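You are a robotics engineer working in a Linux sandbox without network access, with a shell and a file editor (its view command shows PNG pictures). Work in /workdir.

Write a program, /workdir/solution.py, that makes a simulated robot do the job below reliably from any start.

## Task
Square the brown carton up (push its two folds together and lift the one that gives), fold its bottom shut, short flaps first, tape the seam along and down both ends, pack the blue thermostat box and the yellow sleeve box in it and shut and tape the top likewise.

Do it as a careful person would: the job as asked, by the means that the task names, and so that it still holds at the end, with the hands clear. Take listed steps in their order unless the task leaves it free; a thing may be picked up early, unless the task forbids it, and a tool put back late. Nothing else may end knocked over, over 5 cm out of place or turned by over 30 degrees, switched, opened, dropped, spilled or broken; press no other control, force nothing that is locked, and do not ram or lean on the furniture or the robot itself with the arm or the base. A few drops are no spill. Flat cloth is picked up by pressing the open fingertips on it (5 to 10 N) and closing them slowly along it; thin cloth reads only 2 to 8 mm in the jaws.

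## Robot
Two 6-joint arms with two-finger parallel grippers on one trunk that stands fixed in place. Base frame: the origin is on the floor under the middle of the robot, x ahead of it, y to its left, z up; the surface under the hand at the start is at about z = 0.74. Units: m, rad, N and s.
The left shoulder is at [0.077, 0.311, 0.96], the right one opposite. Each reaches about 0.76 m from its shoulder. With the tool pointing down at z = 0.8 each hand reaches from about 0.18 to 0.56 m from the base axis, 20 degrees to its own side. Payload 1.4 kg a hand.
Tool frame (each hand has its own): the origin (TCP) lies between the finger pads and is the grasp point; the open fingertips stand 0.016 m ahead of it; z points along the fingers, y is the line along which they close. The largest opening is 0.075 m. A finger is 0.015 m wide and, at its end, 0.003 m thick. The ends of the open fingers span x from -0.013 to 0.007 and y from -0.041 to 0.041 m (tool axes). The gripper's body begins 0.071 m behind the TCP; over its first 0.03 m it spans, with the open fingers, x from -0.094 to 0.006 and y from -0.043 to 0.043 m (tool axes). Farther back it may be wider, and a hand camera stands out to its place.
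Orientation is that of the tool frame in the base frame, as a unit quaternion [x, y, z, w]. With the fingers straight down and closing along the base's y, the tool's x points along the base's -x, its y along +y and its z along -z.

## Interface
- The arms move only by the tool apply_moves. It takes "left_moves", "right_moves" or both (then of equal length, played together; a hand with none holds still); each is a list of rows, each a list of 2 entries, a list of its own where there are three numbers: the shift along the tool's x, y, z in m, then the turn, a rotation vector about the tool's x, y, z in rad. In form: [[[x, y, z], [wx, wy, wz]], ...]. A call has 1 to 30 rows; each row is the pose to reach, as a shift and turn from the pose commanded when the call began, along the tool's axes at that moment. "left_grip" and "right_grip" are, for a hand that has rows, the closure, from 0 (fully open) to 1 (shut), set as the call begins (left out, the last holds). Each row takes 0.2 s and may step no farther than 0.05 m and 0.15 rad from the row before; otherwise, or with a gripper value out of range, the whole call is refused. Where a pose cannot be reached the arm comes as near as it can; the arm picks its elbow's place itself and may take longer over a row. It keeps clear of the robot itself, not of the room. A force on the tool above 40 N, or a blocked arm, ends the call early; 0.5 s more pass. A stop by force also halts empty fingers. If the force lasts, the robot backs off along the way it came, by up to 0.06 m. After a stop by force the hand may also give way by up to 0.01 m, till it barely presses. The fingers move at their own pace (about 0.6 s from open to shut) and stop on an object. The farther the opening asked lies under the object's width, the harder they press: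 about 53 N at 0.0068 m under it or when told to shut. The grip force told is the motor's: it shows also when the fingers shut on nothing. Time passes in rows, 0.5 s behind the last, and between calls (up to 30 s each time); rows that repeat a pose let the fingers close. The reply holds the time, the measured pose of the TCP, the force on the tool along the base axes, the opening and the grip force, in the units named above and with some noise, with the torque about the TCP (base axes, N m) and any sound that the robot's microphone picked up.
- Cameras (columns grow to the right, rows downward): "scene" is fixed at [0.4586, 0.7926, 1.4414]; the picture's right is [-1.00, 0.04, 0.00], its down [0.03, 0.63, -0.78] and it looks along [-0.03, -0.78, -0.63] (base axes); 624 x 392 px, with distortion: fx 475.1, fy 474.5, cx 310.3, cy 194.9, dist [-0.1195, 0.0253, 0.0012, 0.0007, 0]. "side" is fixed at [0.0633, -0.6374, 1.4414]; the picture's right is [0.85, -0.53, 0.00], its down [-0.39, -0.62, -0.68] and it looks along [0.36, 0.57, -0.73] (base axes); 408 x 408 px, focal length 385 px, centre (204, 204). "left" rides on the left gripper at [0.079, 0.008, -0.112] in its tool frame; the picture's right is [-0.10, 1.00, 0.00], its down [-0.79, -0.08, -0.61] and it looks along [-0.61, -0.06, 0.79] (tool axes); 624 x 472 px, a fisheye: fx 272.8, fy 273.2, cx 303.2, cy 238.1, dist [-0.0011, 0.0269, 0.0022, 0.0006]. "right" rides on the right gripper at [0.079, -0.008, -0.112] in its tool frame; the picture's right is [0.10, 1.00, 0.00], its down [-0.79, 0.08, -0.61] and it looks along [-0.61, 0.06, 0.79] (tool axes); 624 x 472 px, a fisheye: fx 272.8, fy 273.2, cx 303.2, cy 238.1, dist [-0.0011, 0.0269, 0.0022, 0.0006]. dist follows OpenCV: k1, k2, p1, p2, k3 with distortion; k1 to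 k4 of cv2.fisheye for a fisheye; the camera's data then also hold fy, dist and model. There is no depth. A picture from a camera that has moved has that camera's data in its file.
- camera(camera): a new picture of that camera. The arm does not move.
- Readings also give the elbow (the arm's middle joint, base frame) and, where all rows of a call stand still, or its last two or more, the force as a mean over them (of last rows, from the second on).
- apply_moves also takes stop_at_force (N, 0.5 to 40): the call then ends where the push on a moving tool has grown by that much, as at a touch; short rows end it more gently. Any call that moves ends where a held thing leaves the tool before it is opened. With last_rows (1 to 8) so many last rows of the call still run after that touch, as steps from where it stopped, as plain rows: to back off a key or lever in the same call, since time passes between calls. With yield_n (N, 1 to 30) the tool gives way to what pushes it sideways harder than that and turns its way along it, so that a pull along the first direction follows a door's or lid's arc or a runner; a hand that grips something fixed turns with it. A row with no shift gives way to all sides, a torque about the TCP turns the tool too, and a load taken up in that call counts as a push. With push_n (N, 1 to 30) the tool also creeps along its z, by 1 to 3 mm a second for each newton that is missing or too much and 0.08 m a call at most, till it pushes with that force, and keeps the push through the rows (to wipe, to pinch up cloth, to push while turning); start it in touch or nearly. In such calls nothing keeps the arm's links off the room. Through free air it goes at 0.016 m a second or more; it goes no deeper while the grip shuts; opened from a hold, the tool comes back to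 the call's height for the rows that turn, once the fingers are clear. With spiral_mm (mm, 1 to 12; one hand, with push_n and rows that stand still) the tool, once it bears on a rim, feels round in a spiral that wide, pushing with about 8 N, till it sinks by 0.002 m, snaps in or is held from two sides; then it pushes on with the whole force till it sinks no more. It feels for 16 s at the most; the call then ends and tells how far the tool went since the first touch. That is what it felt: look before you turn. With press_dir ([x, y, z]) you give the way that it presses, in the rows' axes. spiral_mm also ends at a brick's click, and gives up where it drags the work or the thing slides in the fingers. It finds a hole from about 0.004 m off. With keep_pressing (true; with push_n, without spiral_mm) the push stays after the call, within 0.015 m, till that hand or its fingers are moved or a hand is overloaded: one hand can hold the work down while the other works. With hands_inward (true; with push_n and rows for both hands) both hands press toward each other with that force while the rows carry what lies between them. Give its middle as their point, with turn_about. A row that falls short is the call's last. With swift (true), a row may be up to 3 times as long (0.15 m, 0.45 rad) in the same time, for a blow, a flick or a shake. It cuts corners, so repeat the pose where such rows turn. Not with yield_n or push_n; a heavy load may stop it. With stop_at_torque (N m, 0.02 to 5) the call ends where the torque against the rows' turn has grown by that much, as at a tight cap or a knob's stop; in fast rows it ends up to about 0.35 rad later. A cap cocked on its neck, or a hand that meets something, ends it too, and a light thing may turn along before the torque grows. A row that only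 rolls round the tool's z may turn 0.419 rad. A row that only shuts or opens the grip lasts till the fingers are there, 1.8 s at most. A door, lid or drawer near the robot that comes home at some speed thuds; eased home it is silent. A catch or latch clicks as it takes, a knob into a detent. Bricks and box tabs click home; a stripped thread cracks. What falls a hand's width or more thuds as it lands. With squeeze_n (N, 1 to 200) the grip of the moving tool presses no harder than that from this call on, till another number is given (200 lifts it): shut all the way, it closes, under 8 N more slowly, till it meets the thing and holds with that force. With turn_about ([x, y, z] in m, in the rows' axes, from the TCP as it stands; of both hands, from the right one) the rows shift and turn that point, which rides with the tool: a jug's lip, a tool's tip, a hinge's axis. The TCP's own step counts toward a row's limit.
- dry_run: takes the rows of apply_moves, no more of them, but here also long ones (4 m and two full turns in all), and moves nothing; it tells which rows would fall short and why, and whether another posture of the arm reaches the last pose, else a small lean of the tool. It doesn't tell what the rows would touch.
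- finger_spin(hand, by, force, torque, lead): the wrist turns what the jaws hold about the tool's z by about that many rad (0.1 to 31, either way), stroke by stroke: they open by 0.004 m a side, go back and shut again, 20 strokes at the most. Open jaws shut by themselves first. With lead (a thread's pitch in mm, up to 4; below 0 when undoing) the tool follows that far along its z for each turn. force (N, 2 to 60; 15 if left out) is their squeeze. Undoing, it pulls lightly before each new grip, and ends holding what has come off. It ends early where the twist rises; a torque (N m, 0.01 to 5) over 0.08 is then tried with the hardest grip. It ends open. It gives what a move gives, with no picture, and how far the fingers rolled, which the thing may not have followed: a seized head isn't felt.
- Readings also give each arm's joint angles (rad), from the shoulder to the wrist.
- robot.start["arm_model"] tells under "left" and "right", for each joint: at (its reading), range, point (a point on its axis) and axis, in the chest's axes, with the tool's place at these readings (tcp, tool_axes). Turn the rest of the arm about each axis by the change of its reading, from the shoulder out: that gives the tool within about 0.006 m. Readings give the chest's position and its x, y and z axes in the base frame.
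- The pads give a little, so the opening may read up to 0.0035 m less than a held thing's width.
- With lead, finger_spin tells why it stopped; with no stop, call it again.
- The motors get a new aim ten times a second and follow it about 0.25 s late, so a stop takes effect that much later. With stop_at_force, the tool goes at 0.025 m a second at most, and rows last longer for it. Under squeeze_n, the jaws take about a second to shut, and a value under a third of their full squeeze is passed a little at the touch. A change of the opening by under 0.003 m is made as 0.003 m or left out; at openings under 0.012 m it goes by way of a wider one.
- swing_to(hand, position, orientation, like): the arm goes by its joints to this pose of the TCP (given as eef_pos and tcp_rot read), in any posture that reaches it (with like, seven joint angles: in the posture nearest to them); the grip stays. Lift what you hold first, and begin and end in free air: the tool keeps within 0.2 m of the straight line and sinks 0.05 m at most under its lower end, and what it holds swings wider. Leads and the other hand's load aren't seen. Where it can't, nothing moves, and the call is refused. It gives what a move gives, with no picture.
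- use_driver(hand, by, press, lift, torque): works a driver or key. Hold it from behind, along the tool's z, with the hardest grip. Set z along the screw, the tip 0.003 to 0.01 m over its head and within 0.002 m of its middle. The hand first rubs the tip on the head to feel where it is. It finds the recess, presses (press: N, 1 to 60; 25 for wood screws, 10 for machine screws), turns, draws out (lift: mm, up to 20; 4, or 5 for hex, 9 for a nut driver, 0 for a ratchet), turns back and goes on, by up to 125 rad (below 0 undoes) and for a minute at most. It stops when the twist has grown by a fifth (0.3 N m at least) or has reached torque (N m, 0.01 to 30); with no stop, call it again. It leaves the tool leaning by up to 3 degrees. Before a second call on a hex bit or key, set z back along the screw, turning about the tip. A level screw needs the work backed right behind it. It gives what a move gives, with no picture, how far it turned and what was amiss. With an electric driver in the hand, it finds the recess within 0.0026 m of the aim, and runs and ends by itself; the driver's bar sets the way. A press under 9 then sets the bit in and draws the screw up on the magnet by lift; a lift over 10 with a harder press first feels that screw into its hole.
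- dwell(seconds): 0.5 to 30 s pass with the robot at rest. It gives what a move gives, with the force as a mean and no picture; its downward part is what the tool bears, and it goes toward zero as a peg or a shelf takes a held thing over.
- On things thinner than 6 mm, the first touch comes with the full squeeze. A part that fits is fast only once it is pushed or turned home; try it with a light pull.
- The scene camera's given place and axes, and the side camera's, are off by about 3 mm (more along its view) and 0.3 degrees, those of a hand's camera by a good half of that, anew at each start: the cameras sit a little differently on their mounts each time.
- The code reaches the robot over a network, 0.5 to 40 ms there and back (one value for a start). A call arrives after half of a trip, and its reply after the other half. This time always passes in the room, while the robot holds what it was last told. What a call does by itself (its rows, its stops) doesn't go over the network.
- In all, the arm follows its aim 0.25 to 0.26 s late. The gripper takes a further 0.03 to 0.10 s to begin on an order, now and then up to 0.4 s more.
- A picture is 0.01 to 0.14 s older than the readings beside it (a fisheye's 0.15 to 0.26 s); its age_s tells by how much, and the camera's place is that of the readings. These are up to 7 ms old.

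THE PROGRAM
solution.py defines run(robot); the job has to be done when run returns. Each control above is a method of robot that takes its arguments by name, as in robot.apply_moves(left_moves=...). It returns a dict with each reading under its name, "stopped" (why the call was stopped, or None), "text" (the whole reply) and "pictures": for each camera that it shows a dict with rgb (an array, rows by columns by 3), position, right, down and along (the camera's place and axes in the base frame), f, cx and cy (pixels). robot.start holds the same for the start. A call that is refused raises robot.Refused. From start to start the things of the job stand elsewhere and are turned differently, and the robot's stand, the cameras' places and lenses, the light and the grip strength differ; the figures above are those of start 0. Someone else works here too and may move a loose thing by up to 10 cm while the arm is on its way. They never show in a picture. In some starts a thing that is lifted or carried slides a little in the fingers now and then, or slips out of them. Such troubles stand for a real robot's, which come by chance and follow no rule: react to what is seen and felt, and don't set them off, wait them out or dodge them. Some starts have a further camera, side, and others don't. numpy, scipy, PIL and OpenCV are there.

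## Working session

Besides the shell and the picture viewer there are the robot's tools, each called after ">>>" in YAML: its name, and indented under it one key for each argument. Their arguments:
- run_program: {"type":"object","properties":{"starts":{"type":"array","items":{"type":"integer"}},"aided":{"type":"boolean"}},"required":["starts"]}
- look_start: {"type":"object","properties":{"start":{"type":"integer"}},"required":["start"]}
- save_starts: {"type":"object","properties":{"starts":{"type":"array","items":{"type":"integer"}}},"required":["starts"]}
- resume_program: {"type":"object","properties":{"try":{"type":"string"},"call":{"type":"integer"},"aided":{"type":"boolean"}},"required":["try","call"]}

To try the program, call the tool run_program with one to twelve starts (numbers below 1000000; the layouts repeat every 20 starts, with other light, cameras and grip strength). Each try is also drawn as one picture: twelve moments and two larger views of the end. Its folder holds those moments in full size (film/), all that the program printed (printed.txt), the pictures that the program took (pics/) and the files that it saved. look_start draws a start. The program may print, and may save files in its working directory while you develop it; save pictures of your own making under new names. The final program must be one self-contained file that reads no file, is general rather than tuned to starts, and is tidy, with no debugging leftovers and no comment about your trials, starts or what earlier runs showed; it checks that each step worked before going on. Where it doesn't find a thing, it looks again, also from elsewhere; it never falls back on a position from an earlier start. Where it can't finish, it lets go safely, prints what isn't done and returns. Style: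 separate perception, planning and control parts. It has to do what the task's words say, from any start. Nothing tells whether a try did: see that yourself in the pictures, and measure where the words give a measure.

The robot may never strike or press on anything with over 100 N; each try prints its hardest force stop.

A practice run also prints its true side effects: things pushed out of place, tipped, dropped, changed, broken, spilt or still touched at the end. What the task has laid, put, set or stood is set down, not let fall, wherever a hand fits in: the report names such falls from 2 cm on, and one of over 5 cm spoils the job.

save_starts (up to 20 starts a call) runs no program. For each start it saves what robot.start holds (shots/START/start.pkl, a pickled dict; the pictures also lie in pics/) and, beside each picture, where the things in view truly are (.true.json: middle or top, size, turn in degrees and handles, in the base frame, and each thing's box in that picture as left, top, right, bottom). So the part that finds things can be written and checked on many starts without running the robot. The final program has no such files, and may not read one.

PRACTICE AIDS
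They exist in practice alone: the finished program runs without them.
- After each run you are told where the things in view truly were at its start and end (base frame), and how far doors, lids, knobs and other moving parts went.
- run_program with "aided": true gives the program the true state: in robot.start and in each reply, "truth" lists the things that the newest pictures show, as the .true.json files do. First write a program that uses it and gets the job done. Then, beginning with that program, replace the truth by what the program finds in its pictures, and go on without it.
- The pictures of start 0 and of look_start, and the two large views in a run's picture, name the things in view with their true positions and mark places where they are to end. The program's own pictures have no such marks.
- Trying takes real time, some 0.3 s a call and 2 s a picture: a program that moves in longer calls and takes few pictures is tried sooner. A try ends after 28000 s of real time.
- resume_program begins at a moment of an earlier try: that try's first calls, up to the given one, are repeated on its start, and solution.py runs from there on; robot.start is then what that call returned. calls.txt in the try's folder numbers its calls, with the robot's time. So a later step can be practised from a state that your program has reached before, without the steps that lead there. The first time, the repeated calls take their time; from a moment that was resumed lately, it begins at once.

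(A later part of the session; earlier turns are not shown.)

```bash
cd /workdir && cat src/f_control.py src/g_steps.py src/y_run.py
```

```text
# ---------------------------------------------------------------------------------------------
# Control
# ---------------------------------------------------------------------------------------------

class Stopped(Trouble):
    """A move ended early."""


class Body:
    """Both arms. Poses that go in and out are true ones; 'aims' are what the robot is told, which
    allow for the arms' errors and for how far their soft joints yield to loads."""

    def __init__(self, robot):
        self.robot, self.arms = robot, dict(IDEAL)
        self._read(robot.start)
        self.aims = dict(self.readings)
        self.closure = {hand: 1 - self.opening[hand] / OPEN for hand in HANDS}
        self.carried, self.loads = ({hand: [] for hand in HANDS} for _ in range(2))
        self.adrift, self.heard = set(), ""

    def _read(self, reply):
        self.readings = {hand: Pose(reply[hand + "_eef_pos"],
                                    Rotation.from_quat(reply[hand + "_tcp_rot"]).as_matrix())
                         for hand in HANDS}
        self.q = {hand: np.delete(reply[hand + "_joint angles"], 2) for hand in HANDS}
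        self.opening = {hand: reply[hand + "_gripper_width"] for hand in HANDS}

    def pose(self, hand):
        return self.arms[hand].tool(self.q[hand])

    def lag(self, hand):
        """Distance and angle by which a hand is held back from its aim."""
        return self.aims[hand].apart(self.readings[hand])

    def spheres(self, hand):
        return self.arms[hand].spheres(self.q[hand], hand_spheres(self.opening[hand]))

    def aim(self, hand, pose):
        arm = self.arms[hand]
        q = arm.reach(pose)
        weights = [(weight * Z, pose @ point) for weight, point in self.carried[hand]]
        q = (q + arm.torques(q, pose.loads) * (1 / MOTOR_STIFFNESS + arm.give)
             + arm.torques(q, weights) * (1 / CARRYING_STIFFNESS + arm.give))
        return IDEAL[hand].tool(np.clip(q, JOINT_LOW + 0.005, JOINT_HIGH - 0.005))

    def move(self, step=0.03, turn=7.0, rest=0, grip=None, warily=False, **ways):
        """Moves one hand or both, in step with each other, through the poses given under their
        names; each row is at most 'step' and 'turn' long. 'rest' rows let the arms settle."""
        self.loads.update({hand: way[-1].loads for hand, way in ways.items()})
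        ways = {hand: [self.aim(hand, pose) for pose in way] for hand, way in ways.items()}
        options = {"stop_at_force": 25} if warily else {}
        for _ in range(4):
            ways = self._play(self._rows(ways, step, turn, rest), grip, **options)
            if not any(ways.values()):
                return
        raise Stopped("a move stops again and again")

    def _rows(self, ways, step, turn, rest):
        rows, last = {hand: [] for hand in ways}, {hand: self.aims[hand] for hand in ways}
        for k in range(max(map(len, ways.values()))):
            goals = {hand: way[min(k, len(way) - 1)] for hand, way in ways.items()}
            lengths = np.array([last[hand].apart(goals[hand]) for hand in ways]) / [step, turn]
            shares = np.linspace(0, 1, int(lengths.max()) + 2)[1:]
            for hand in ways:
                rows[hand] += [last[hand].toward(goals[hand], share) for share in shares]
            last = goals
        return {hand: rows[hand] + [last[hand]] * rest for hand in ways}

    def grip(self, hands, closure, squeeze=200, rows=4):
        """Sets the closure, from 0 (open) to 1 (shut), with the hands held still."""
        self._play({hand: [self.aims[hand]] * rows for hand in hands}, closure, squeeze_n=squeeze)

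    def relax(self, hand):
        """Stops a hand from straining against what it holds."""
        self.move(rest=1, **{hand: [self.pose(hand)]})

    def _play(self, rows, closure, **options):
        """Returns the rows that are left after a stop that does no harm."""
        for first in range(0, len(next(iter(rows.values()))), 30):
            order = dict(options)
            for hand, poses in rows.items():
                steps = [self.aims[hand].inv() @ pose for pose in poses[first:first + 30]]
                order[hand + "_moves"] = [[s.p.tolist(), to_rotvec(s.R).tolist()] for s in steps]
                if closure is not None:
                    order[hand + "_grip"] = self.closure[hand] = float(closure)
            try:
                reply = self.robot.apply_moves(**order)
            except self.robot.Refused as refusal:
                raise Trouble(f"a move was refused: {refusal}") from refusal
            self._read(reply)
            self.heard += "".join(line for line in reply["text"].splitlines() if "heard" in line)
            self.aims.update({hand: poses[:first + 30][-1] for hand, poses in rows.items()})
            log_move(self, rows, reply) #dev
            if reply["stopped"] or "out of reach" in reply["text"]:
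                self.aims.update({hand: self.readings[hand] for hand in rows})
                self.adrift.update(rows)
                return self._after_stop(reply, {hand: rows[hand][first:] for hand in rows})
        return {}

    def _after_stop(self, reply, rows):
        """It does no harm if a row falls just short, or if something that merely touched open
        jaws leaves them."""
        brushed = re.search(r"row (\d+) \((\w+) hand\): the held", reply["stopped"] or "")
        short = re.search(r"row (\d+).*short by ([\d.]+) m and ([\d.]+) rad", reply["text"])
        if brushed and self.closure[brushed[2]] < 1:
            return {hand: poses[int(brushed[1]) - 1:] for hand, poses in rows.items()}
        if short and not reply["stopped"] and float(short[2]) < 0.012 and float(short[3]) < 0.15:
            done = int(short[1])
            if all(poses[done - 1].near(poses[-1], 0.001, 0.1) for poses in rows.values()):
                return {}
            return {hand: poses[done:] for hand, poses in rows.items()}
        raise Stopped(f"a move stopped: {reply['stopped'] or 'out of reach'}")

    def follow(self, hand, knots, grip=None, rest=3):
        """Runs through a joint-space route in free air."""
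        count = int(np.abs(np.diff(knots, axis=0)).max(axis=1).sum() / 0.1) + 2
        way = [self.arms[hand].tool(q) for q in sample_routes(knots[None], count)[0][1:]]
        self.move(step=0.045, turn=8.3, rest=rest, grip=grip, **{hand: way})
        if hand in self.adrift and not self.carried[hand]:
            self.aims[hand] = self.readings[hand]
            self.adrift.discard(hand)


UNKNOWN = Block(Pose([0.55, -0.2, TABLE]), [0.8, 1.4, 0.12])
RESTS = {hand: Pose([0.27, 0.47 * SIDE[hand], 1.0], rz(35 * SIDE[hand]) @ DOWN) for hand in HANDS}


class Cell:
    """The robot and what it knows of the table: moves that keep clear, looks that keep track."""

    def __init__(self, robot):
        self.body = Body(robot)
        self.eyes = Eyes(robot, self.body)
        self.things, self.alternatives, self.unknown = {}, [], [UNKNOWN]
        self.held, self.taken_from, self.homes = dict.fromkeys(HANDS), {}, {}
        self.engaged, self.lost, self.packed, self.flaps_jammed = set(), {}, [], False

    # Moving

    def obstacles(self, *ignored):
        return [block for name, thing in self.things.items() if name not in ignored
                for block in thing.solids()]

    def room(self, hand, ignored=(), opening=None, held=None, alone=False):
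        body, held = self.body, held or self.held[hand]
        spheres = [hand_spheres(body.opening[hand] if opening is None else opening)]
        if held:
            spheres += [block.spheres() for block in held.but(origin=Pose()).solids()]
        other = None if alone else (self.room(OTHER[hand], alone=True), body.q[OTHER[hand]])
        blocks = self.unknown + self.obstacles(*ignored)
        return Room(body.arms[hand], np.vstack(spheres), blocks, other)

    def rooms(self, *ignored, opening=0.0):
        """For planning: each arm's room without the other arm."""
        return {hand: self.room(hand, ignored, opening, alone=True) for hand in HANDS}

    def barred(self, hand, q):
        """Whether the other arm is in the way of these joint angles."""
        room = self.room(hand)
        return room.gap_to(q, *room.other) < WANTED_GAP

    def travel(self, hand, goal, grip=None):
        """Takes a hand to a pose, or to joint angles, by a clear way."""
        body = self.body
        q = body.arms[hand].reach(goal) if isinstance(goal, Pose) else goal
        if self.barred(hand, q):
            self.rest(OTHER[hand])
        room = self.room(hand, opening=None if grip is None else OPEN * (1 - grip))
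        body.follow(hand, find_route(room, body.q[hand], q), grip)

    def take_up(self, stances, grip):
        """Takes the hands to their poses, first the one whose way is free."""
        arms = self.body.arms
        for hand in sorted(stances, key=lambda h: self.barred(h, arms[h].joints(stances[h]))):
            self.travel(hand, stances[hand], grip)

    def rest(self, *hands):
        for hand in hands:
            if self.free(hand) and self.body.pose(hand).apart(RESTS[hand])[0] > 0.02:
                q = self.body.arms[hand].joints(RESTS[hand])
                self.body.follow(hand, find_route(self.room(hand), self.body.q[hand], q))

    def free(self, hand):
        return not self.held[hand] and hand not in self.engaged

    def go_to_view(self, hand, target, towards, **limits):
        """Takes the hand's camera near a place, to where it has the target in view."""
        q, places = viewpoints(self.room(hand), self.eyes.mounts[hand], np.array(target), **limits)
        cost = (np.linalg.norm(places - towards, axis=1)
                + 0.03 * np.linalg.norm(q - self.body.q[hand], axis=1))
        self.travel(hand, q[np.argmin(cost)])

    # Looking

    def view(self, hand, target, towards, **limits):
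        self.go_to_view(hand, target, towards, **limits)
        return self.eyes.take(hand)

    def screen(self, pictures, name):
        """Tells the pictures what may hide the named thing."""
        blocks = self.obstacles(name)
        for hand, held in self.held.items():
            if held:
                blocks += held.but(origin=self.body.pose(hand)).solids()
        for picture in pictures:
            picture.screens = [block.grown(0.006) for block in blocks]

    def measure(self, guesses, pictures, distance=0.14, turn=40):
        """Fits the best of some guesses at a thing, from where they are or else from wherever they
        are found near there. Returns nothing unless the pictures show it well."""
        self.screen(pictures, guesses[0].name)
        fits = [Fit(guess, guess.doubts, pictures) for guess in guesses]
        if max(fit.quality for fit in fits) < 0.8:
            fits += [Fit(search(guess, pictures, distance, turn)[0], guess.doubts, pictures)
                     for guess in guesses]
        fit = max(fits, key=lambda f: f.match.sum() * f.quality)
        log_fit(fit) #dev
        vague = max(fit.errors["x"], fit.errors["y"], 0.002 * fit.errors["yaw"]) > 0.006
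        return None if vague or fit.quality < 0.55 else fit.thing

    def expect(self, carton, *others):
        """Notes what the carton is about to become. The next look also tries what it was."""
        self.alternatives = [self.things["carton"], *others]
        self.things["carton"] = carton

    def look(self, name, hands=HANDS):
        """Brings a thing up to date. If need be, the hands go where they see it better."""
        thing = self.things[name]
        guesses = [thing] + [t for t in self.alternatives if t.name == name]
        guesses += thing.fallen() if thing.tumbled else []
        found = self.measure(guesses, self.eyes.take("scene", *hands))
        self.things[name] = found or self.seek(guesses, hands)
        self.alternatives = [t for t in self.alternatives if t.name != name]
        return self.things[name]

    def seek(self, guesses, hands=HANDS, distance=0.14, turn=40):
        """Looks for a thing from several sides until it is found."""
        middle = np.mean([block.pose.p for block in guesses[0].blocks()], axis=0)
        pictures = []
        for round_, azimuth in enumerate((100, 160, 60)):
            for hand in list(filter(self.free, hands)) or filter(self.free, HANDS):
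                place = middle + 0.3 * heading(SIDE[hand] * azimuth, -50)
                with suppress(Trouble):
                    pictures += self.view(hand, middle, place, far=0.5)
            found = self.measure(guesses, pictures + self.eyes.take(*self.eyes.fixed),
                                 distance * (1 + round_), min(turn * (1 + round_ / 2), 180))
            if found:
                return found
            hands = HANDS
        raise Trouble(f"the {guesses[0].name} is not to be seen")

    def approach(self, name, plan, *arguments, grip=1, eyes=None):
        """Takes the hands near a thing and looks at it from there, over again until it is where it
        was expected. plan(cell, thing, *arguments) gives the hands' stances and the details of what
        they are to do. Returns the thing and these details."""
        stances, details = plan(self, self.things[name], *arguments)
        for _ in range(4):
            expected = self.things[name]
            self.take_up(stances, grip)
            thing = self.look(name, eyes or tuple(stances))
            stances, details = plan(self, thing, *arguments)
            if thing.moved_from(expected) < 0.02:
                self.take_up({hand: stance for hand, stance in stances.items()
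                              if not self.body.pose(hand).near(stance, 0.03, 16)}, grip)
                return thing, details
        raise Trouble(f"the {name} does not stay in its place")


# ---------------------------------------------------------------------------------------------
# Steps: getting ready
# ---------------------------------------------------------------------------------------------

def survey(cell):
    """Finds the carton and the leaflet from the fixed cameras, with the arms aside if need be."""
    for attempt in range(3):
        pictures = cell.eyes.take(*cell.eyes.fixed, *HANDS[:2 * attempt])
        carton, scores = search(FLAT, pictures, turn=60)
        if scores.max() > 0.7:
            break
        if attempt == 0:
            cell.rest(*HANDS)
        else:
            cell.travel("right", Pose([0.3, -0.3, 1.05], ry(-25) @ DOWN))
    else:
        raise Trouble("the carton is not to be seen")
    cell.things["carton"] = carton
    find_leaflet(cell, pictures)


def find_leaflet(cell, pictures):
    cell.screen(pictures, "leaflet")
    leaflet, scores = search(Leaflet(), pictures, turn=45)
    if scores.max() > 0.55:
        cell.things["leaflet"] = leaflet
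        log("leaflet", leaflet.x, leaflet.y, leaflet.yaw, scores) #dev


def calibrate(cell):
    """Learns how each arm truly stands, by looking at the flat carton in several postures."""
    body, eyes, doubts = cell.body, cell.eyes, Thing.doubts
    for hand in ("right", "left"):
        cell.rest(OTHER[hand])
        pictures = eyes.take(*eyes.fixed)
        carton = cell.measure([cell.things["carton"]], pictures)
        if hand == "right" or (carton and carton.moved_from(cell.things["carton"]) > 0.015):
            cell.things["carton"], doubts = carton or cell.things["carton"], Thing.doubts
        carton = cell.things["carton"]
        postures, _ = viewpoints(cell.room(hand), eyes.mounts[hand], carton.pose.p,
                                 far=0.45 if hand == "left" else 0.36, steepness=32)
        for q in spread_out(postures, body.q[hand], 5):
            cell.travel(hand, q)
            pictures += eyes.take(hand)
            pictures[-1].doubt = (0.0012, 0.2)
        pictures += eyes.take("scene")
        cell.screen(pictures, "carton")
        fit = Calibration(hand, carton, doubts, pictures)
        log_fit(fit); log("cal", hand, fit.arm.offsets / DEG, (fit.arm.base - IDEAL[hand].base) * 1e3, fit.arm.mount_error * [1e3, 1e3, 1e3, 1, 1, 1]) #dev
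        if fit.quality < 0.7 or (fit.match < 0.4 * fit.seen - 5).any():
            raise Trouble("the pictures of the carton do not agree")
        body.arms[hand], cell.things["carton"] = fit.arm, fit.thing
        doubts = {"x": 0.0005, "y": 0.0005, "yaw": 0.15}


def find_things(cell):
    """Finds the boxes and the tape gun. The calibrated cameras look where the fixed ones point."""
    cell.rest("right")
    left_half, right_half = on_table(0.46, 0.05, 0), on_table(0.44, -0.6, 0)
    pictures = cell.view("left", left_half.p, [0.33, 0.15, 1.1], near=0.33, far=0.45)
    pictures += cell.view("right", right_half.p, [0.33, -0.55, 1.05], near=0.3, far=0.42)
    pictures += cell.eyes.take(*cell.eyes.fixed)
    find_leaflet(cell, pictures)
    wanted = [(Box(name=name, colour=colour).at(left_half), 90) for name, colour in BOXES.items()]
    for thing, turn in wanted + [(Gun().at(right_half), 180)]:
        cell.screen(pictures, thing.name)
        thing = search(thing, pictures, turn=turn)[0]
        hand = "left" if thing.y > -0.2 else "right"
        cell.things[thing.name] = (cell.measure([thing], pictures)
                                   or cell.seek([thing], (hand,), 0.4, turn))
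    cell.unknown = []


# ---------------------------------------------------------------------------------------------
# Steps: taking, putting and moving loose things
# ---------------------------------------------------------------------------------------------

def close_on(cell, hand, name, grasp):
    """Shuts the hand on a thing, at this pose in the thing's frame. Returns whether it has it."""
    body, thing = cell.body, cell.things[name]
    body.grip([hand], 1, thing.squeeze, rows=7)
    if abs(body.opening[hand] - thing.thickness) > 0.006:
        body.grip([hand], 0.1)
        return False
    held = cell.things.pop(name).but(origin=Pose(), tumbled=False, prop=0.0).at(grasp.inv())
    cell.held[hand], body.carried[hand] = held, [(held.weight, held.base @ held.centre)]
    cell.taken_from[hand] = thing.base
    cell.homes.setdefault(name, thing.base)
    return True


def take(cell, hand, name, plan, *arguments):
    """Grasps a box or the gun as the plan says. Returns the plan's details."""
    thing, (grasp, details) = cell.approach(name, plan_taking, hand, plan, *arguments, grip=0)
    pose = thing.base @ grasp
    cell.body.move(step=0.018, rest=2, warily=True, **{hand: [hover(pose, 0.005), pose]})
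    if not close_on(cell, hand, name, grasp):
        cell.body.move(rest=2, **{hand: [hover(pose, 0.005), hover(pose)]})
        cell.alternatives += thing.fallen()
        raise Trouble(f"the {name} is not between the fingers")
    return details


def lift(cell, hand, height):
    pose = cell.taken_from[hand].raised(height) @ cell.held[hand].base.inv()
    cell.body.move(step=0.012, rest=1, **{hand: [pose]})


def holds(cell, hand):
    return abs(cell.body.opening[hand] - cell.held[hand].thickness) < 0.01


def feel_and_look(cell, hand):
    """Checks that the hand still holds its thing, and measures how it sits in the fingers.
    Returns whether that is about as it was taken."""
    held, (picture,) = cell.held[hand], cell.eyes.take(hand)
    if not holds(cell, hand):
        raise Trouble(f"the {held.name} has slipped out of the fingers")
    tool = cell.body.arms[hand].tool(picture.joints)
    picture.doubt = (0.001, 0.15)
    fit = Fit(held.but(origin=tool), held.play, [picture], (40, 24, 12, 6, 4))
    log_fit(fit) #dev
    steady = fit.quality > 0.68 and abs(fit.thing.pitch - held.pitch) < 13
    if steady:
        cell.held[hand] = fit.thing.but(origin=Pose())
    return steady


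def held_steady(cell, hand):
    """The thing in the hand. One that has slid far has to be put down and taken anew."""
    if not feel_and_look(cell, hand):
        raise Trouble(f"the {cell.held[hand].name} has slid in the fingers")
    return cell.held[hand]


def let_go(cell, hand, closure=0.0):
    """Opens the hand; its thing is then taken to lie under it."""
    body, held = cell.body, cell.held[hand]
    thing = held.but(origin=Thing.origin).at(body.pose(hand) @ held.base)
    cell.things[held.name] = thing.but(z=0.0, pitch=0.0, roll=0.0)
    cell.held[hand], body.carried[hand] = None, []
    body.grip([hand], closure)
    return cell.things[held.name]


def set_down(cell, hand, place):
    """Lowers the thing in the hand from just above a place, and lets go."""
    body = cell.body
    feel_and_look(cell, hand)
    pose = place @ cell.held[hand].base.inv()
    body.move(step=0.008, rest=2, **{hand: [pose.raised(0.012), pose]})
    body.carried[hand] = []
    body.move(step=0.006, **{hand: [pose]})
    name = let_go(cell, hand).name
    body.move(step=0.02, rest=2, **{hand: [hover(pose, 0.005), hover(pose)]})
    cell.look(name, (hand,))


def put(cell, hand, place):
    cell.travel(hand, place.raised(0.035) @ cell.held[hand].base.inv())
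    set_down(cell, hand, place)


def move_thing(cell, hand, name, spots):
    place = take(cell, hand, name, plan_move, spots)
    lift(cell, hand, 0.035)
    put(cell, hand, place)


def lay_flat(cell, hand, name):
    way = take(cell, hand, name, plan_laying_flat)
    cell.body.move(step=0.008, turn=4, rest=2, **{hand: way[:-1]})
    cell.alternatives += let_go(cell, hand).fallen()
    cell.body.move(step=0.008, rest=2, **{hand: [way[-1], way[-1].raised(0.03)]})
    cell.look(name, (hand,))


def rake(cell, name):
    """Draws a thing that is too far away to be grasped nearer, with a fingertip."""
    thing, ways = cell.approach(name, plan_raking)
    cell.homes.setdefault(name, thing.base)
    cell.body.move(step=0.012, rest=2, **ways)
    cell.look(name, tuple(ways))


def advance(cell, things, *goals):
    """Does the best that can be done to bring one of the things nearer to where it is wanted. Each
    goal is a hand with the spots where it may put a thing."""
    for (hand, spots), thing in product(goals, things):
        if thing.on_side and possible(plan_laying_flat, cell, thing, hand):
            return lay_flat(cell, hand, thing.name)
        if not thing.on_side and possible(plan_move, cell, thing, hand, spots):
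            return move_thing(cell, hand, thing.name, spots)
    return rake(cell, max(things, key=lambda thing: thing.x).name)


def clear_the_table(cell):
    """Lines the boxes up on the left, out of the way. The right hand passes on a far one."""
    for _ in range(8):
        boxes = [cell.things[name] for name in BOXES if name in cell.things]
        waiting = sorted((box for box in boxes if not in_slot(box)), key=lambda box: -box.y)
        if not waiting:
            return
        advance(cell, waiting, ("left", SLOTS), ("right", HANDOVERS))
        cell.rest("right")
    raise Trouble("the boxes do not stay where they are put")


# ---------------------------------------------------------------------------------------------
# The job: its order, and what is done when a step fails
# ---------------------------------------------------------------------------------------------

def back_off(cell, hand):
    """Draws a hand back, as far as may be along its fingers, until it is clear of everything."""
    body = cell.body
    if hand in cell.engaged and body.opening[hand] > 0.0012:
        with suppress(Trouble):
            release_card(cell, hand)
    cell.engaged.discard(hand)
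    room, bare_room = cell.room(hand), cell.room(hand)
    bare_room.blocks = []
    for _ in range(8):
        if room.gap(body.q[hand]) > 0.012:
            return
        pose = body.pose(hand)
        ways = [pose.backed(0.035).raised(0.005), pose.backed(0.02).raised(0.02), pose.raised(0.03)]
        if cell.held[hand] and cell.held[hand].name == "tape gun":
            ways.reverse()
        body.move(step=0.012, **{hand: [choose(
            ways, lambda way: ease({hand: bare_room}, {hand: [way]}), "draw back", 0.008, -1)]})


def free_hands(cell):
    """Breaks off what the hands are doing. They let the carton go and set down what they hold."""
    cell.body.adrift.update(HANDS)
    for hand in HANDS:
        if cell.held[hand] and not holds(cell, hand):
            cell.lost[cell.held[hand].name] = hand
            let_go(cell, hand, 0.5 if cell.body.opening[hand] < 0.03 else 0.0)
    for hand in HANDS:
        with suppress(Stopped):
            cell.body.relax(hand)
    for hand in HANDS[::-1]:
        with suppress(Trouble):
            back_off(cell, hand)
    for hand in filter(cell.held.get, HANDS):
        put(cell, hand, spare_place(cell, hand))


def find_lost(cell, name, hand):
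    thing, found = cell.things[name], None
    cell.unknown = [UNKNOWN]
    if name in BOXES and cell.things["carton"].upright:
        go_over_carton(cell, 0.12)
        found = find_inside(cell, thing)
    cell.things[name] = found or cell.seek(thing.fallen(), (hand,), 0.2, 180)
    cell.unknown = []


def recover(cell):
    """Frees the hands and finds out how things stand. If they were at work on the carton, they keep
    off all of the space that it may fill until it has been seen again."""
    cartons = [thing for thing in cell.alternatives if thing.name == "carton"]
    touched = bool(cell.engaged or cartons)
    if touched:
        cell.expect(cell.things["carton"].sprung(), *cell.alternatives)
        cell.unknown = [carton.hull() for carton in cartons + [cell.things["carton"]]]
    free_hands(cell)
    if touched:
        cell.rest(*HANDS)
        cell.look("carton")
        cell.unknown = []
    for name in list(cell.lost):
        find_lost(cell, name, cell.lost[name])
        del cell.lost[name]


def clear_hands(cell):
    cell.rest(*HANDS)


JOB = {"finding the things": [survey, calibrate, find_things],
       "squaring the carton up": [clear_the_table, slide_into_place, square_up, stand_bottom_up],
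       "folding the bottom shut": [crease_short_flaps, fold_flaps],
       "taping the bottom": [tape_seam],
       "packing the boxes": [turn_over, pack],
       "folding the top shut": [crease_short_flaps, fold_flaps],
       "taping the top": [tape_seam],
       "putting the tape gun back": [put_gun_back],
       "taking the hands clear": [clear_hands]}
ATTEMPTS = 8


def do_step(cell, step):
    for attempt in range(ATTEMPTS):
        try:
            if attempt:
                recover(cell)
            return step(cell)
        except Trouble as trouble:
            log('!! retry', trouble) #dev
            if attempt == ATTEMPTS - 1:
                raise


def lay_down_here(cell):
    """Sets what could not be taken to its place down right under the hand."""
    for hand in filter(cell.held.get, HANDS):
        base = cell.body.pose(hand) @ cell.held[hand].base
        set_down(cell, hand, on_table(*base.p[:2], base.yaw))


def give_up(cell):
    """Leaves the table as safe and tidy as it still can be."""
    for step in (free_hands, lay_down_here, recover, put_gun_back, free_hands, clear_hands):
        with suppress(Exception):
            step(cell)


def run(robot):
    cell, to_do = Cell(robot), list(JOB)
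    try:
        while to_do:
            for step in JOB[to_do[0]]:
                do_step(cell, step)
            del to_do[0]
    except Exception as error:
        print(f"Stopped: {error}. Not done: {', '.join(to_do)}.")
        give_up(cell)
```

```bash
cd /workdir && cat dev/sheet; ls runs/128_start5016/pics | awk -F_ '$1>195' | grep png | tr '\n' ' '; cat src/z_dev.py; cat dev/build.sh; ls dev
```

```text
#!/usr/bin/env python3
# sheet RUNDIR A B [cams] -> v/a.png : all pictures numbered A..B
import sys, glob, os, cv2, numpy as np
d, a, b = sys.argv[1], int(sys.argv[2]), int(sys.argv[3]); cams = sys.argv[4].split(',') if len(sys.argv) > 4 else None
P = sorted((int(os.path.basename(f).split('_')[0]), os.path.basename(f).split('_')[1][:-4], f) for f in glob.glob(d + '/pics/*.png'))
P = [p for p in P if a <= p[0] <= b and (not cams or p[1] in cams)]
n = 6 if len(P) > 12 else 4; w = 1560 // n; h = int(w * .72)
ims = []
for k, c, f in P:
    im = cv2.resize(cv2.imread(f), (w, h), interpolation=cv2.INTER_AREA); cv2.putText(im, f'{k} {c}', (3, 16), 0, .55, (0, 0, 255), 2); ims.append(im)
while len(ims) % n: ims.append(ims[0] * 0)
cv2.imwrite('/workdir/v/a.png', np.vstack([np.hstack(ims[i:i + n]) for i in range(0, len(ims), n)])); print(len(P))
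197_scene.png 198_left.png 199_right.png 200_scene.png 201_right.png 203_right.png 204_scene.png 205_side.png 207_scene.png 208_right.png 212_right.png 217_scene.png 218_right.png 220_scene.png 221_left.png 222_right.png 224_scene.png 225_left.png 226_right.png 229_scene.png 230_right.png 243_scene.png 244_left.png 245_right.png 247_right.png 248_scene.png 249_side.png 251_left.png 253_right.png 254_scene.png 255_side.png 258_left.png 260_right.png 261_scene.png 262_side.png 266_right.png 267_scene.png 268_side.png 270_left.png 272_right.png 273_scene.png 274_side.png 276_left.png 278_right.png 279_scene.png 280_side.png 284_right.png 285_scene.png 286_side.png 288_left.png 290_right.png 291_scene.png 292_side.png 294_left.png 296_right.png 297_scene.png 298_side.png 302_right.png 303_scene.png 304_side.png 306_left.png 308_right.png 309_scene.png 310_side.png 312_left.png 314_right.png 315_scene.png 316_side.png 320_right.png 321_scene.png 322_side.png 324_left.png 326_right.png 327_scene.png 328_side.png 330_left.png 332_right.png 333_scene.png 334_side.png 338_right.png 339_scene.png 340_side.png 342_left.png 344_right.png 345_scene.png 346_side.png 348_left.png 350_right.png 351_scene.png 352_side.png 356_right.png 357_scene.png 358_side.png 360_left.png 362_right.png 363_scene.png 364_side.png 366_left.png 368_right.png 369_scene.png 370_side.png 376_right.png 377_scene.png 378_side.png 380_left.png 382_right.png 383_scene.png 384_side.png 386_left.png 388_right.png 389_scene.png 390_side.png 

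# ---- development harness
import pickle as _pk, time as _time, traceback as _tb, os as _os
np.set_printoptions(precision=3, suppress=True, linewidth=170, legacy='1.25')
_LOG = open('log.txt', 'w'); _JL = open('joints.txt', 'w'); _D = dict(k=0, truth={}, fresh=set(), t0=_time.time(), nfit=0, clock=0)
def log(*a): print(*[round(x, 3) if isinstance(x, float) else x for x in a], file=_LOG, flush=True)
class _Robot:
    def __init__(s, r): s._r = r; s.Refused = r.Refused; s.start = r.start; _note(r.start)
    def __getattr__(s, name):
        def call(**a):
            _D['k'] += 1; r = getattr(s._r, name)(**a)
            if name != 'camera': _D['fresh'] = set(); _D['clock'] = r.get('clock', 0)
            else: r['pictures'][a['camera']]['call'] = _D['k']
            _note(r); return r
        return call
def _note(r):
    for t in r.get('truth') or []:
        n = t['name'].replace('brown carton ', ''); _D['truth'][n] = t; _D['fresh'].add(n)
def log_move(body, rows, r):
    o = f" [{_D['k']}] t={r.get('clock', 0):.0f}"
    for h in rows:
        a, m = body.aims[h], body.readings[h]
        if h + '_moment' in r and 'mock' not in _os.getcwd(): print(_D['k'], int(h == 'right'), int(bool(body.carried[h])), *IDEAL[h].joints(a), *body.q[h], *r[h + '_wrist_force'], *r[h + '_moment'], file=_JL, flush=True)
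        o += f" {h[0]} {body.pose(h).p} e{np.round((m.p - a.p) * 1e3)} {a.apart(m)[1]:.1f}d F{np.round(r[h + '_wrist_force'])} w{body.opening[h]:.3f}"
    log(o)
    extra = [l for l in r['text'].split('\n') if l and not l.startswith(('clock', 'left_', 'right_', 'chest', 'left joints', 'right joints', 'stops so far'))]
    if extra: log('   TEXT', str(extra)[:200])
def _true(thing):
    T, F = _D['truth'], _D['fresh']
    if thing.name != 'carton':
        n = 'red tape gun' if thing.name == 'tape gun' else thing.name
        if n not in F: return ''
        t = T[n]; c = thing.base @ (Z * t['size'][2] / 2); o = f"err {np.round((c - t['centre']) * 1e3)} yaw {wrap(thing.base.yaw - t['yaw'], 180):.1f} tilt {t['tilt']}"
        if 'handles' in t: o += f" handle {np.round((thing.base @ [-.0933, -.017, .029] - t['handles'][0]) * 1e3)}"
        return o
    W = {k: w.p for k, (_, w) in thing.walls().items()}; o = ''
    for n in ('brown carton', 'back wall', 'left wall', 'right wall'):
        if n in F:
            c = np.array(T[n]['centre']); k = min(W, key=lambda k: np.linalg.norm(W[k] - c)); o += f" {k[0]}{np.round((W[k] - c) * 1e3).astype(int)}"
    return o + ' | ' + ' '.join('%s=%.0f' % (''.join(w[0] for w in k.split()), T[k]['now']) for k in sorted(F) if 'now' in T[k] and (abs(T[k]['now']) > 4 and k not in ('back wall', 'right wall')))
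def tell(tag='', cam='scene'):
    if 'mock' in _os.getcwd(): return
    _D['robot'].camera(camera=cam); T, F = _D['truth'], _D['fresh']; c = T.get('brown carton', {}) if 'brown carton' in F else {}
    log(f"T [{_D['k']}] {tag}", c.get('centre'), c.get('yaw'), c.get('tilt'), ' '.join('%s=%.0f' % (''.join(w[0] for w in k.split()), T[k]['now']) for k in sorted(F) if 'now' in T[k] and (abs(T[k]['now']) > 2.5 and k not in ('back wall',))))
def tell_gun(carton, stage):
    if 'mock' in _os.getcwd(): return
    tell(stage); T = _D['truth']; t = T['red tape gun']
    if 'red tape gun' not in _D['fresh']: return
    c = np.array(t['centre']); d = c - t['handles'][0]; Q = Q0 = carton.rim.R @ rx(-stage[2]) @ NOSE_DOWN
    for _ in range(3): Q = from_rotvec(np.cross(unit(Q @ [.0933, .017, 0]), unit(d))) @ Q
    w = [np.array(T[k]['centre']) for k in ('left wall', 'right wall')]; m = carton.rim.inv() @ np.mean(w, axis=0)
    log('   roller', np.round((carton.rim.inv() @ (c + Q @ [.1415, -.05, 0])) * 1e3), 'tilt', np.round(carton.rim.R.T @ to_rotvec(Q @ Q0.T) / DEG, 1), 'carton', np.round((m + Z * HEIGHT / 2) * 1e3))
def log_fit(fit):
    t = fit.thing; _D['nfit'] += 1
    log(f"# [{_D['k']}] fit{_D['nfit']} {t.name[:6]} q={fit.quality:.2f}", ' '.join(f"{p.name[:2]}{m}/{s}" for p, m, s in zip(fit.pictures, fit.match, fit.seen)),
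        ' '.join(f"{k}={getattr(t, k):.3f}" if k in 'xyz' else f"{k}={getattr(t, k):.0f}" for k in fit.names), f"sd{max(fit.errors.get('x', 0), fit.errors.get('y', 0)) * 1e3:.1f}", _true(t))
    pics = [dict(name=p.name, data={k: v for k, v in p.data.items() if k != 'rgb'}, camera=p.camera, doubt=p.doubt, spheres=p.spheres, screens=p.screens, usable=np.packbits(p.usable > .5)) for p in fit.pictures]
    _dump(dict(thing=t, guess=fit.guess, doubts=dict(zip(fit.names, fit.scale)), pics=pics, cameras=fit.cameras, truth={k: _D['truth'][k] for k in _D['fresh']}), 'fit%d.pkl' % _D['nfit'])
class _P(_pk.Pickler):
    def persistent_id(s, o):
        if isinstance(o, _Robot): return 'robot'
        if isinstance(o, type) and globals().get(o.__name__) is o and o.__module__ == Pose.__module__: return o.__name__
        if o is IDEAL['left']: return 'left'
        if o is IDEAL['right']: return 'right'
class _U(_pk.Unpickler):
    def persistent_load(s, n): return _D.get('robot') if n == 'robot' else IDEAL[n] if n in IDEAL else globals()[n]
def _dump(o, f):
    with open(f, 'wb') as h: _P(h).dump(o)
STEPS = sum(JOB.values(), [])
def run(robot):
    robot = _D['robot'] = _Robot(robot); first = 0
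    if RESUME:
        r = robot._r.dwell(seconds=0.5); q = np.delete(r['left_joint angles'] + r['right_joint angles'], [2, 9]); first = RESUME[1]
        cell, _D['k'], _D['truth'] = min((_U(open('/workdir/runs/%s/step%d.pkl' % (d, first), 'rb')).load() for d in RESUME[0]),
                                         key=lambda c: np.abs(np.r_[c[0].body.q['left'], c[0].body.q['right']] - q).sum()); _D['k'] += 1
        cell.__dict__ = {**Cell(_pk.load(open('/workdir/shots/0/start.pkl', 'rb')) and type('R', (), dict(start=_pk.load(open('/workdir/shots/0/start.pkl', 'rb'))))).__dict__, **cell.__dict__}
        cell.body.robot = cell.eyes.robot = robot
    else: cell = Cell(robot)
    for i, step in enumerate(STEPS + [None]):
        if i < first: continue
        _dump((cell, _D['k'], _D['truth']), 'step%d.pkl' % i)
        log(f"== step {i} {getattr(step, '__name__', 'end')} at call {_D['k']} t={_D['clock']:.0f} real={_time.time() - _D['t0']:.0f}")
        if step is None or i == LAST: break
        try: do_step(cell, step) if 'do_step' in globals() else step(cell)
        except Exception as e:
            log('!!', repr(e), '' if isinstance(e, Trouble) else _tb.format_exc()); print('failed in', step.__name__, repr(e)[:100]); 'mock' in _os.getcwd() or give_up(cell); break
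    if 'mock' not in _os.getcwd():
        for c in ('scene', 'left', 'right'): robot.camera(camera=c)
#!/bin/bash
# build.sh [last step or -] [step rundirs...]  -> development build (resumes at that step in whichever run matches)
cd /workdir; L=${1:--}; [ "$L" = - ] && L=None; S=$2; shift; shift
( cat src/[a-z]_*.py; echo "LAST=$L"; if [ -n "$S" ]; then echo "RESUME=('$*'.split(),$S)"; for d in $*; do echo $d $(grep "== step $S " runs/$d/log.txt) >&2; done; else echo "RESUME=None"; fi ) > solution.py
build.sh
calfit.py
cam.py
camfits.pkl
cl
col.py
crop.sh
ctl.py
ed.py
ends
exp1.py
exp10.py
exp11.py
exp12.py
exp13.py
exp14.py
exp15.py
exp16.py
exp17.py
exp18.py
exp19.py
exp2.py
exp20.py
exp21.py
exp22.py
exp23.py
exp24.py
exp25.py
exp3.py
exp4.py
exp5.py
exp5b.py
exp6.py
exp7.py
exp8.py
exp9.py
exp_side.py
expo.py
fake.py
final.sh
fl
giveup.py
gun.py
inject.py
inject_drag.py
ins
kin.py
layouts.json
lf
lg
lg.sh
lib.py
lq
mk.sh
mock.py
mock2.py
mock3.py
mock_extra.py
mont.py
move_defs.py
old_t_cal.py
opt_tape.py
probe_open.py
probe_text.py
probe_truth.py
pv
py
rec.py
sheet
show.sh
sm
sol.py
sp
sq.py
su
t.py
tp
```

```bash
cd /workdir && dev/sheet runs/128_start5016 190 262
```

```text
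35
```

View /workdir/v/a.png

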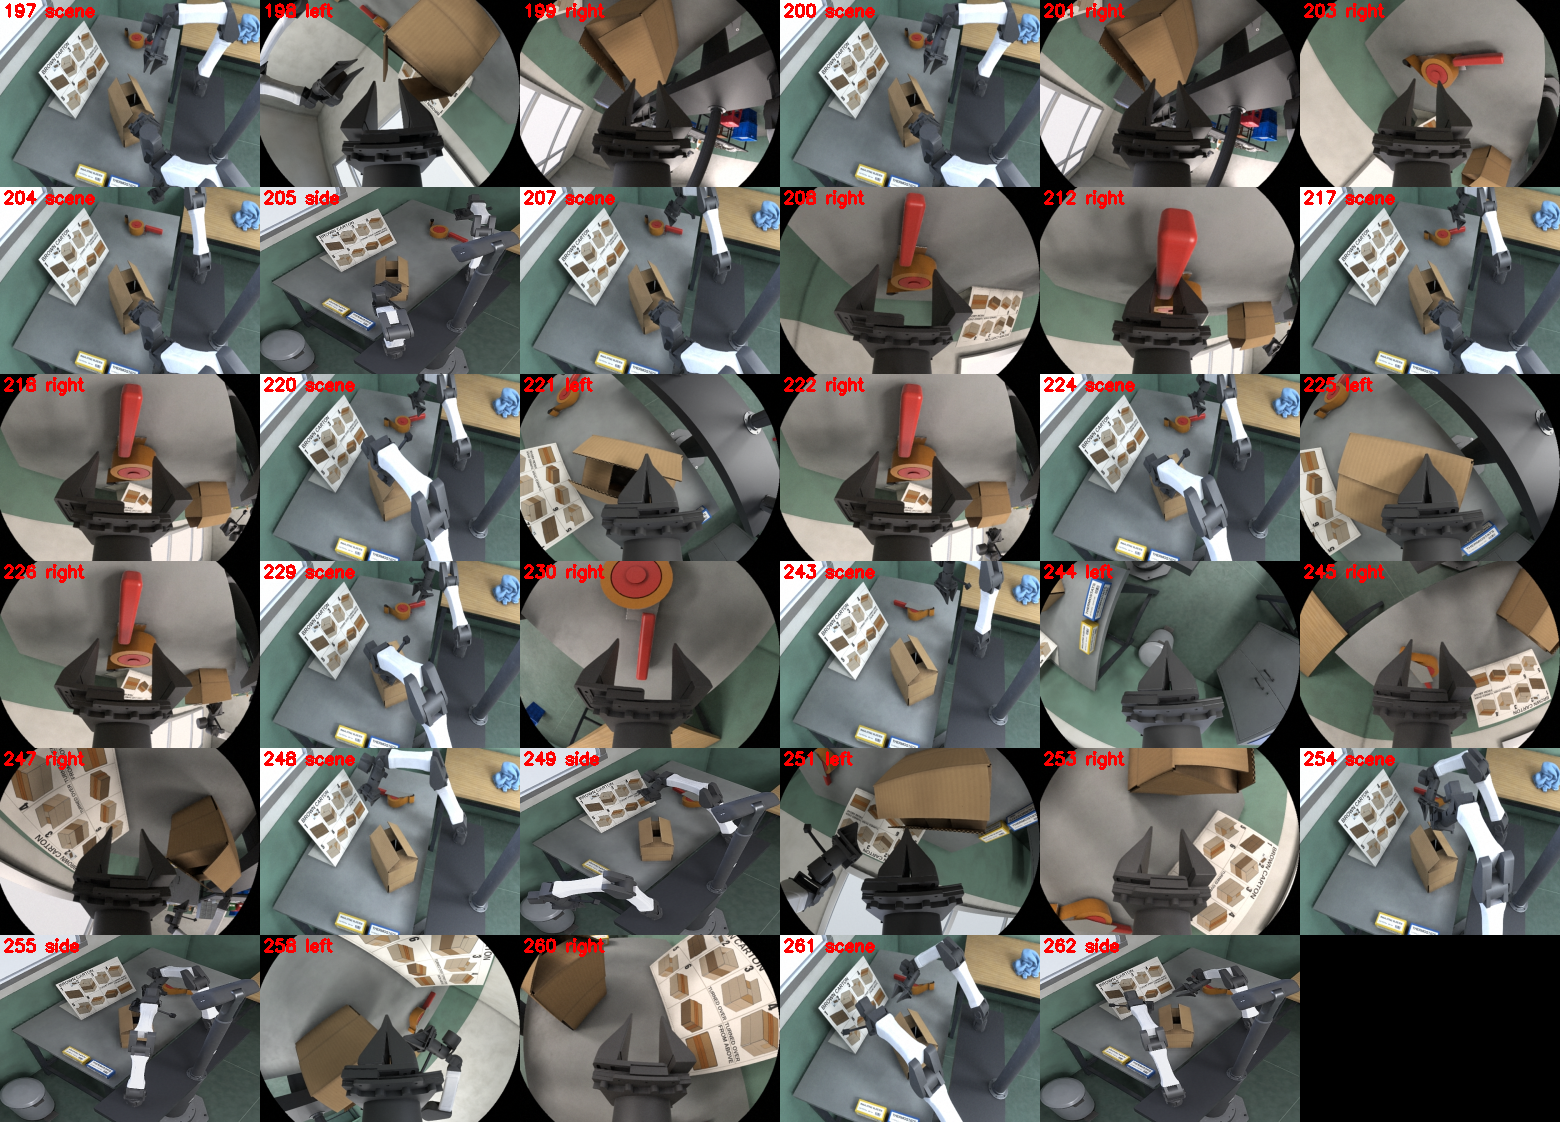

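```bash
cd /workdir && cat dev/inject.py; cat dev/final.sh; cat dev/sm; cat dev/ed.py; sed -n 45,128p src/c_see.py | sed -n 22,84p
```

```text
# ---- fault injection (practice only)
_I = dict(cell=None, rng=None, n=dict(box=0, gun=0, card=0))
HAZARD, MOST = dict(box=0.01, gun=0.0008, card=0.012), dict(box=2, gun=1, card=2)
_ci = Cell.__init__
def _init(s, robot):
    _ci(s, robot); _I['cell'] = s; _I['rng'] = np.random.default_rng(int(abs(sum(robot.start['pictures']['scene']['position'])) * 1e4))
Cell.__init__ = _init
_pl = Body._play
def _play(s, rows, closure, **options):
    c = _I['cell']
    for h in rows:
        kind = ('gun' if c.held[h].name == 'tape gun' else 'box') if c.held[h] else 'card' if h in c.engaged and s.closure[h] == 1 else None
        if kind and s.opening[h] > 0.0012 and closure is None and len(rows) == 1 and s.aims[h].apart(rows[h][-1])[0] > 0.015 and _I['n'][kind] < MOST[kind]:
            k = _I['rng'].geometric(HAZARD[kind])
            if k < len(rows[h]):
                _I['n'][kind] += 1; _pl(s, {h: rows[h][:k]}, None); log('!! INJECT', kind, h, s.pose(h).p)
                for cl in (0.0 if kind == 'box' else 0.5 if kind == 'gun' else 0.8, 1.0):
                    with suppress(Stopped): _pl(s, {h: [s.aims[h].backed(0.045 * (kind == 'card') * (cl < 1))] * 4}, cl)
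                raise Stopped('injected slip')
    return _pl(s, rows, closure, **options)
Body._play = _play
#!/bin/bash
# final build: no harness, no #dev lines
cd /workdir; cat $(ls src/[a-y]_*.py | grep -v x_exp) | grep -v '#dev$' > solution.py; python3 -m py_compile solution.py; grep -nE '\b(log|tell|log_fit|tell_gun|_D)\(' solution.py | grep -v np.log; wc -l solution.py
#!/bin/bash
# sm RUNNUMBER [regex] : retries and stops of all its starts, with their step
for d in /workdir/runs/$1_start*; do echo "${d##*_}:"; awk -v re="${2:-!!|stopped|out of reach|thud}" '/^== step /{s=$3} /^ \[[0-9]+\]/{c=$1} $0 ~ re {print " s" s, c, $0}' $d/log.txt | sed -E 's/ +/ /g; s/; the commanded.*//' | cut -c1-${W:-130} | head -${N:-12}; done
def sub(f,a,b,n=1):
    f='/workdir/src/'+f if '/' not in f else f
    s=open(f).read(); assert a in s,(f,a); open(f,'w').write(s.replace(a,b) if n==0 else s.replace(a,b,n))
def between(f,a,b,new):
    """replace from marker a up to (not including) marker b (None = end)"""
    f='/workdir/src/'+f if '/' not in f else f
    s=open(f).read(); i=s.index(a); j=len(s) if b is None else s.index(b,i+1); open(f,'w').write(s[:i]+new+s[j:])

    def _balance(self):
        """Colour as warmth (red over blue) and greenness, both nought for the picture's greys."""
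        r, g, b = np.log(np.moveaxis(self.rgb, -1, 0) + 4)
        warm, green = r - b, g - (r + b) / 2
        self.light = self.rgb.max(axis=-1)
        grey = (np.abs(warm) < 0.25) & (np.abs(green) < 0.06) & (np.abs(self.light - 140) < 100)
        if grey.sum() > 2000:
            warm, green = warm - np.median(warm[grey]), green - np.median(green[grey])
        self.warm, self.green = warm, green

    def hide(self, points, border=5):
        """Marks the outline round these points as not to be used."""
        outline = cv2.convexHull(self.project(points).round().astype(np.int32))
        cv2.fillConvexPoly(self.usable, outline, 0)
        cv2.polylines(self.usable, [outline], True, 0, 2 * border)

    def hide_gripper(self, tool, opening):
        self.hide(tool @ HOUSING_HULL)
        for side in (1, -1):
            self.hide(tool @ ((FINGER_HULL + Y * opening / 2) * [1, side, 1]))

    def project(self, points, camera=None):
        camera = camera or self.camera
        x, y, z = np.moveaxis((points - camera.p) @ camera.R, -1, 0)
        k = self.dist
        if self.fisheye:
            radius = np.hypot(x, y) + 1e-12
            angle = np.minimum(np.arctan2(radius, z), 1.6)
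            scale = angle * np.polyval([*k[3::-1], 1], angle ** 2) / radius
            return self.middle + self.focal * np.stack([x * scale, y * scale], axis=-1)
        x, y = x / np.maximum(z, 1e-3), y / np.maximum(z, 1e-3)
        return self.middle + self.focal * self._distort(np.stack([x, y], axis=-1))

    def _distort(self, xy):
        k, (x, y) = self.dist, np.moveaxis(xy, -1, 0)
        r2 = np.minimum(x * x + y * y, 1.2)
        gain = 1 + r2 * (k[0] + r2 * (k[1] + r2 * k[4]))
        return np.stack([x * gain + 2 * k[2] * x * y + k[3] * (r2 + 2 * x * x),
                         y * gain + k[2] * (r2 + 2 * y * y) + 2 * k[3] * x * y], axis=-1)

    def rays(self, uv, camera=None):
        seen = (np.asarray(uv, float) - self.middle) / self.focal
        if self.fisheye:
            angle = radius = np.linalg.norm(seen, axis=-1, keepdims=True) + 1e-12
            for _ in range(6):
                angle = radius / np.polyval([*self.dist[3::-1], 1], angle ** 2)
            local = np.concatenate([seen / radius * np.sin(angle), np.cos(angle)], axis=-1)
        else:
            xy = seen
            for _ in range(8):
                xy = xy + seen - self._distort(xy)
            local = unit(np.concatenate([xy, np.ones_like(xy[..., :1])], axis=-1))
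        return local @ (camera or self.camera).R.T

    def clear_view(self, points, camera=None):
        """Whether these points are in the picture with nothing before them."""
        camera = camera or self.camera
        distance = np.linalg.norm(points - camera.p, axis=-1)
        rays = unit(points - camera.p)
        clear = lookup(self.usable, self.project(points, camera)) > 0.99
        clear &= cast(camera.p, rays, [SHELF, MAST] + self.screens) > distance
        centres, radii = self.spheres[0] - camera.p, self.spheres[1] + 0.008
```

```bash
cd /workdir && python3 -c "
import cv2,numpy as np
ims=[cv2.imread(f'runs/128_start{s}/film.png') for s in (5015,5017,5018)]
print([i.shape for i in ims])
cv2.imwrite('v/a.png',np.vstack([cv2.resize(i[:int(i.shape[0]*.6)],(1280,520),interpolation=cv2.INTER_AREA) for i in ims]))
"
```

```text
[(1000, 1280, 3), (1000, 1280, 3), (1000, 1280, 3)]
```

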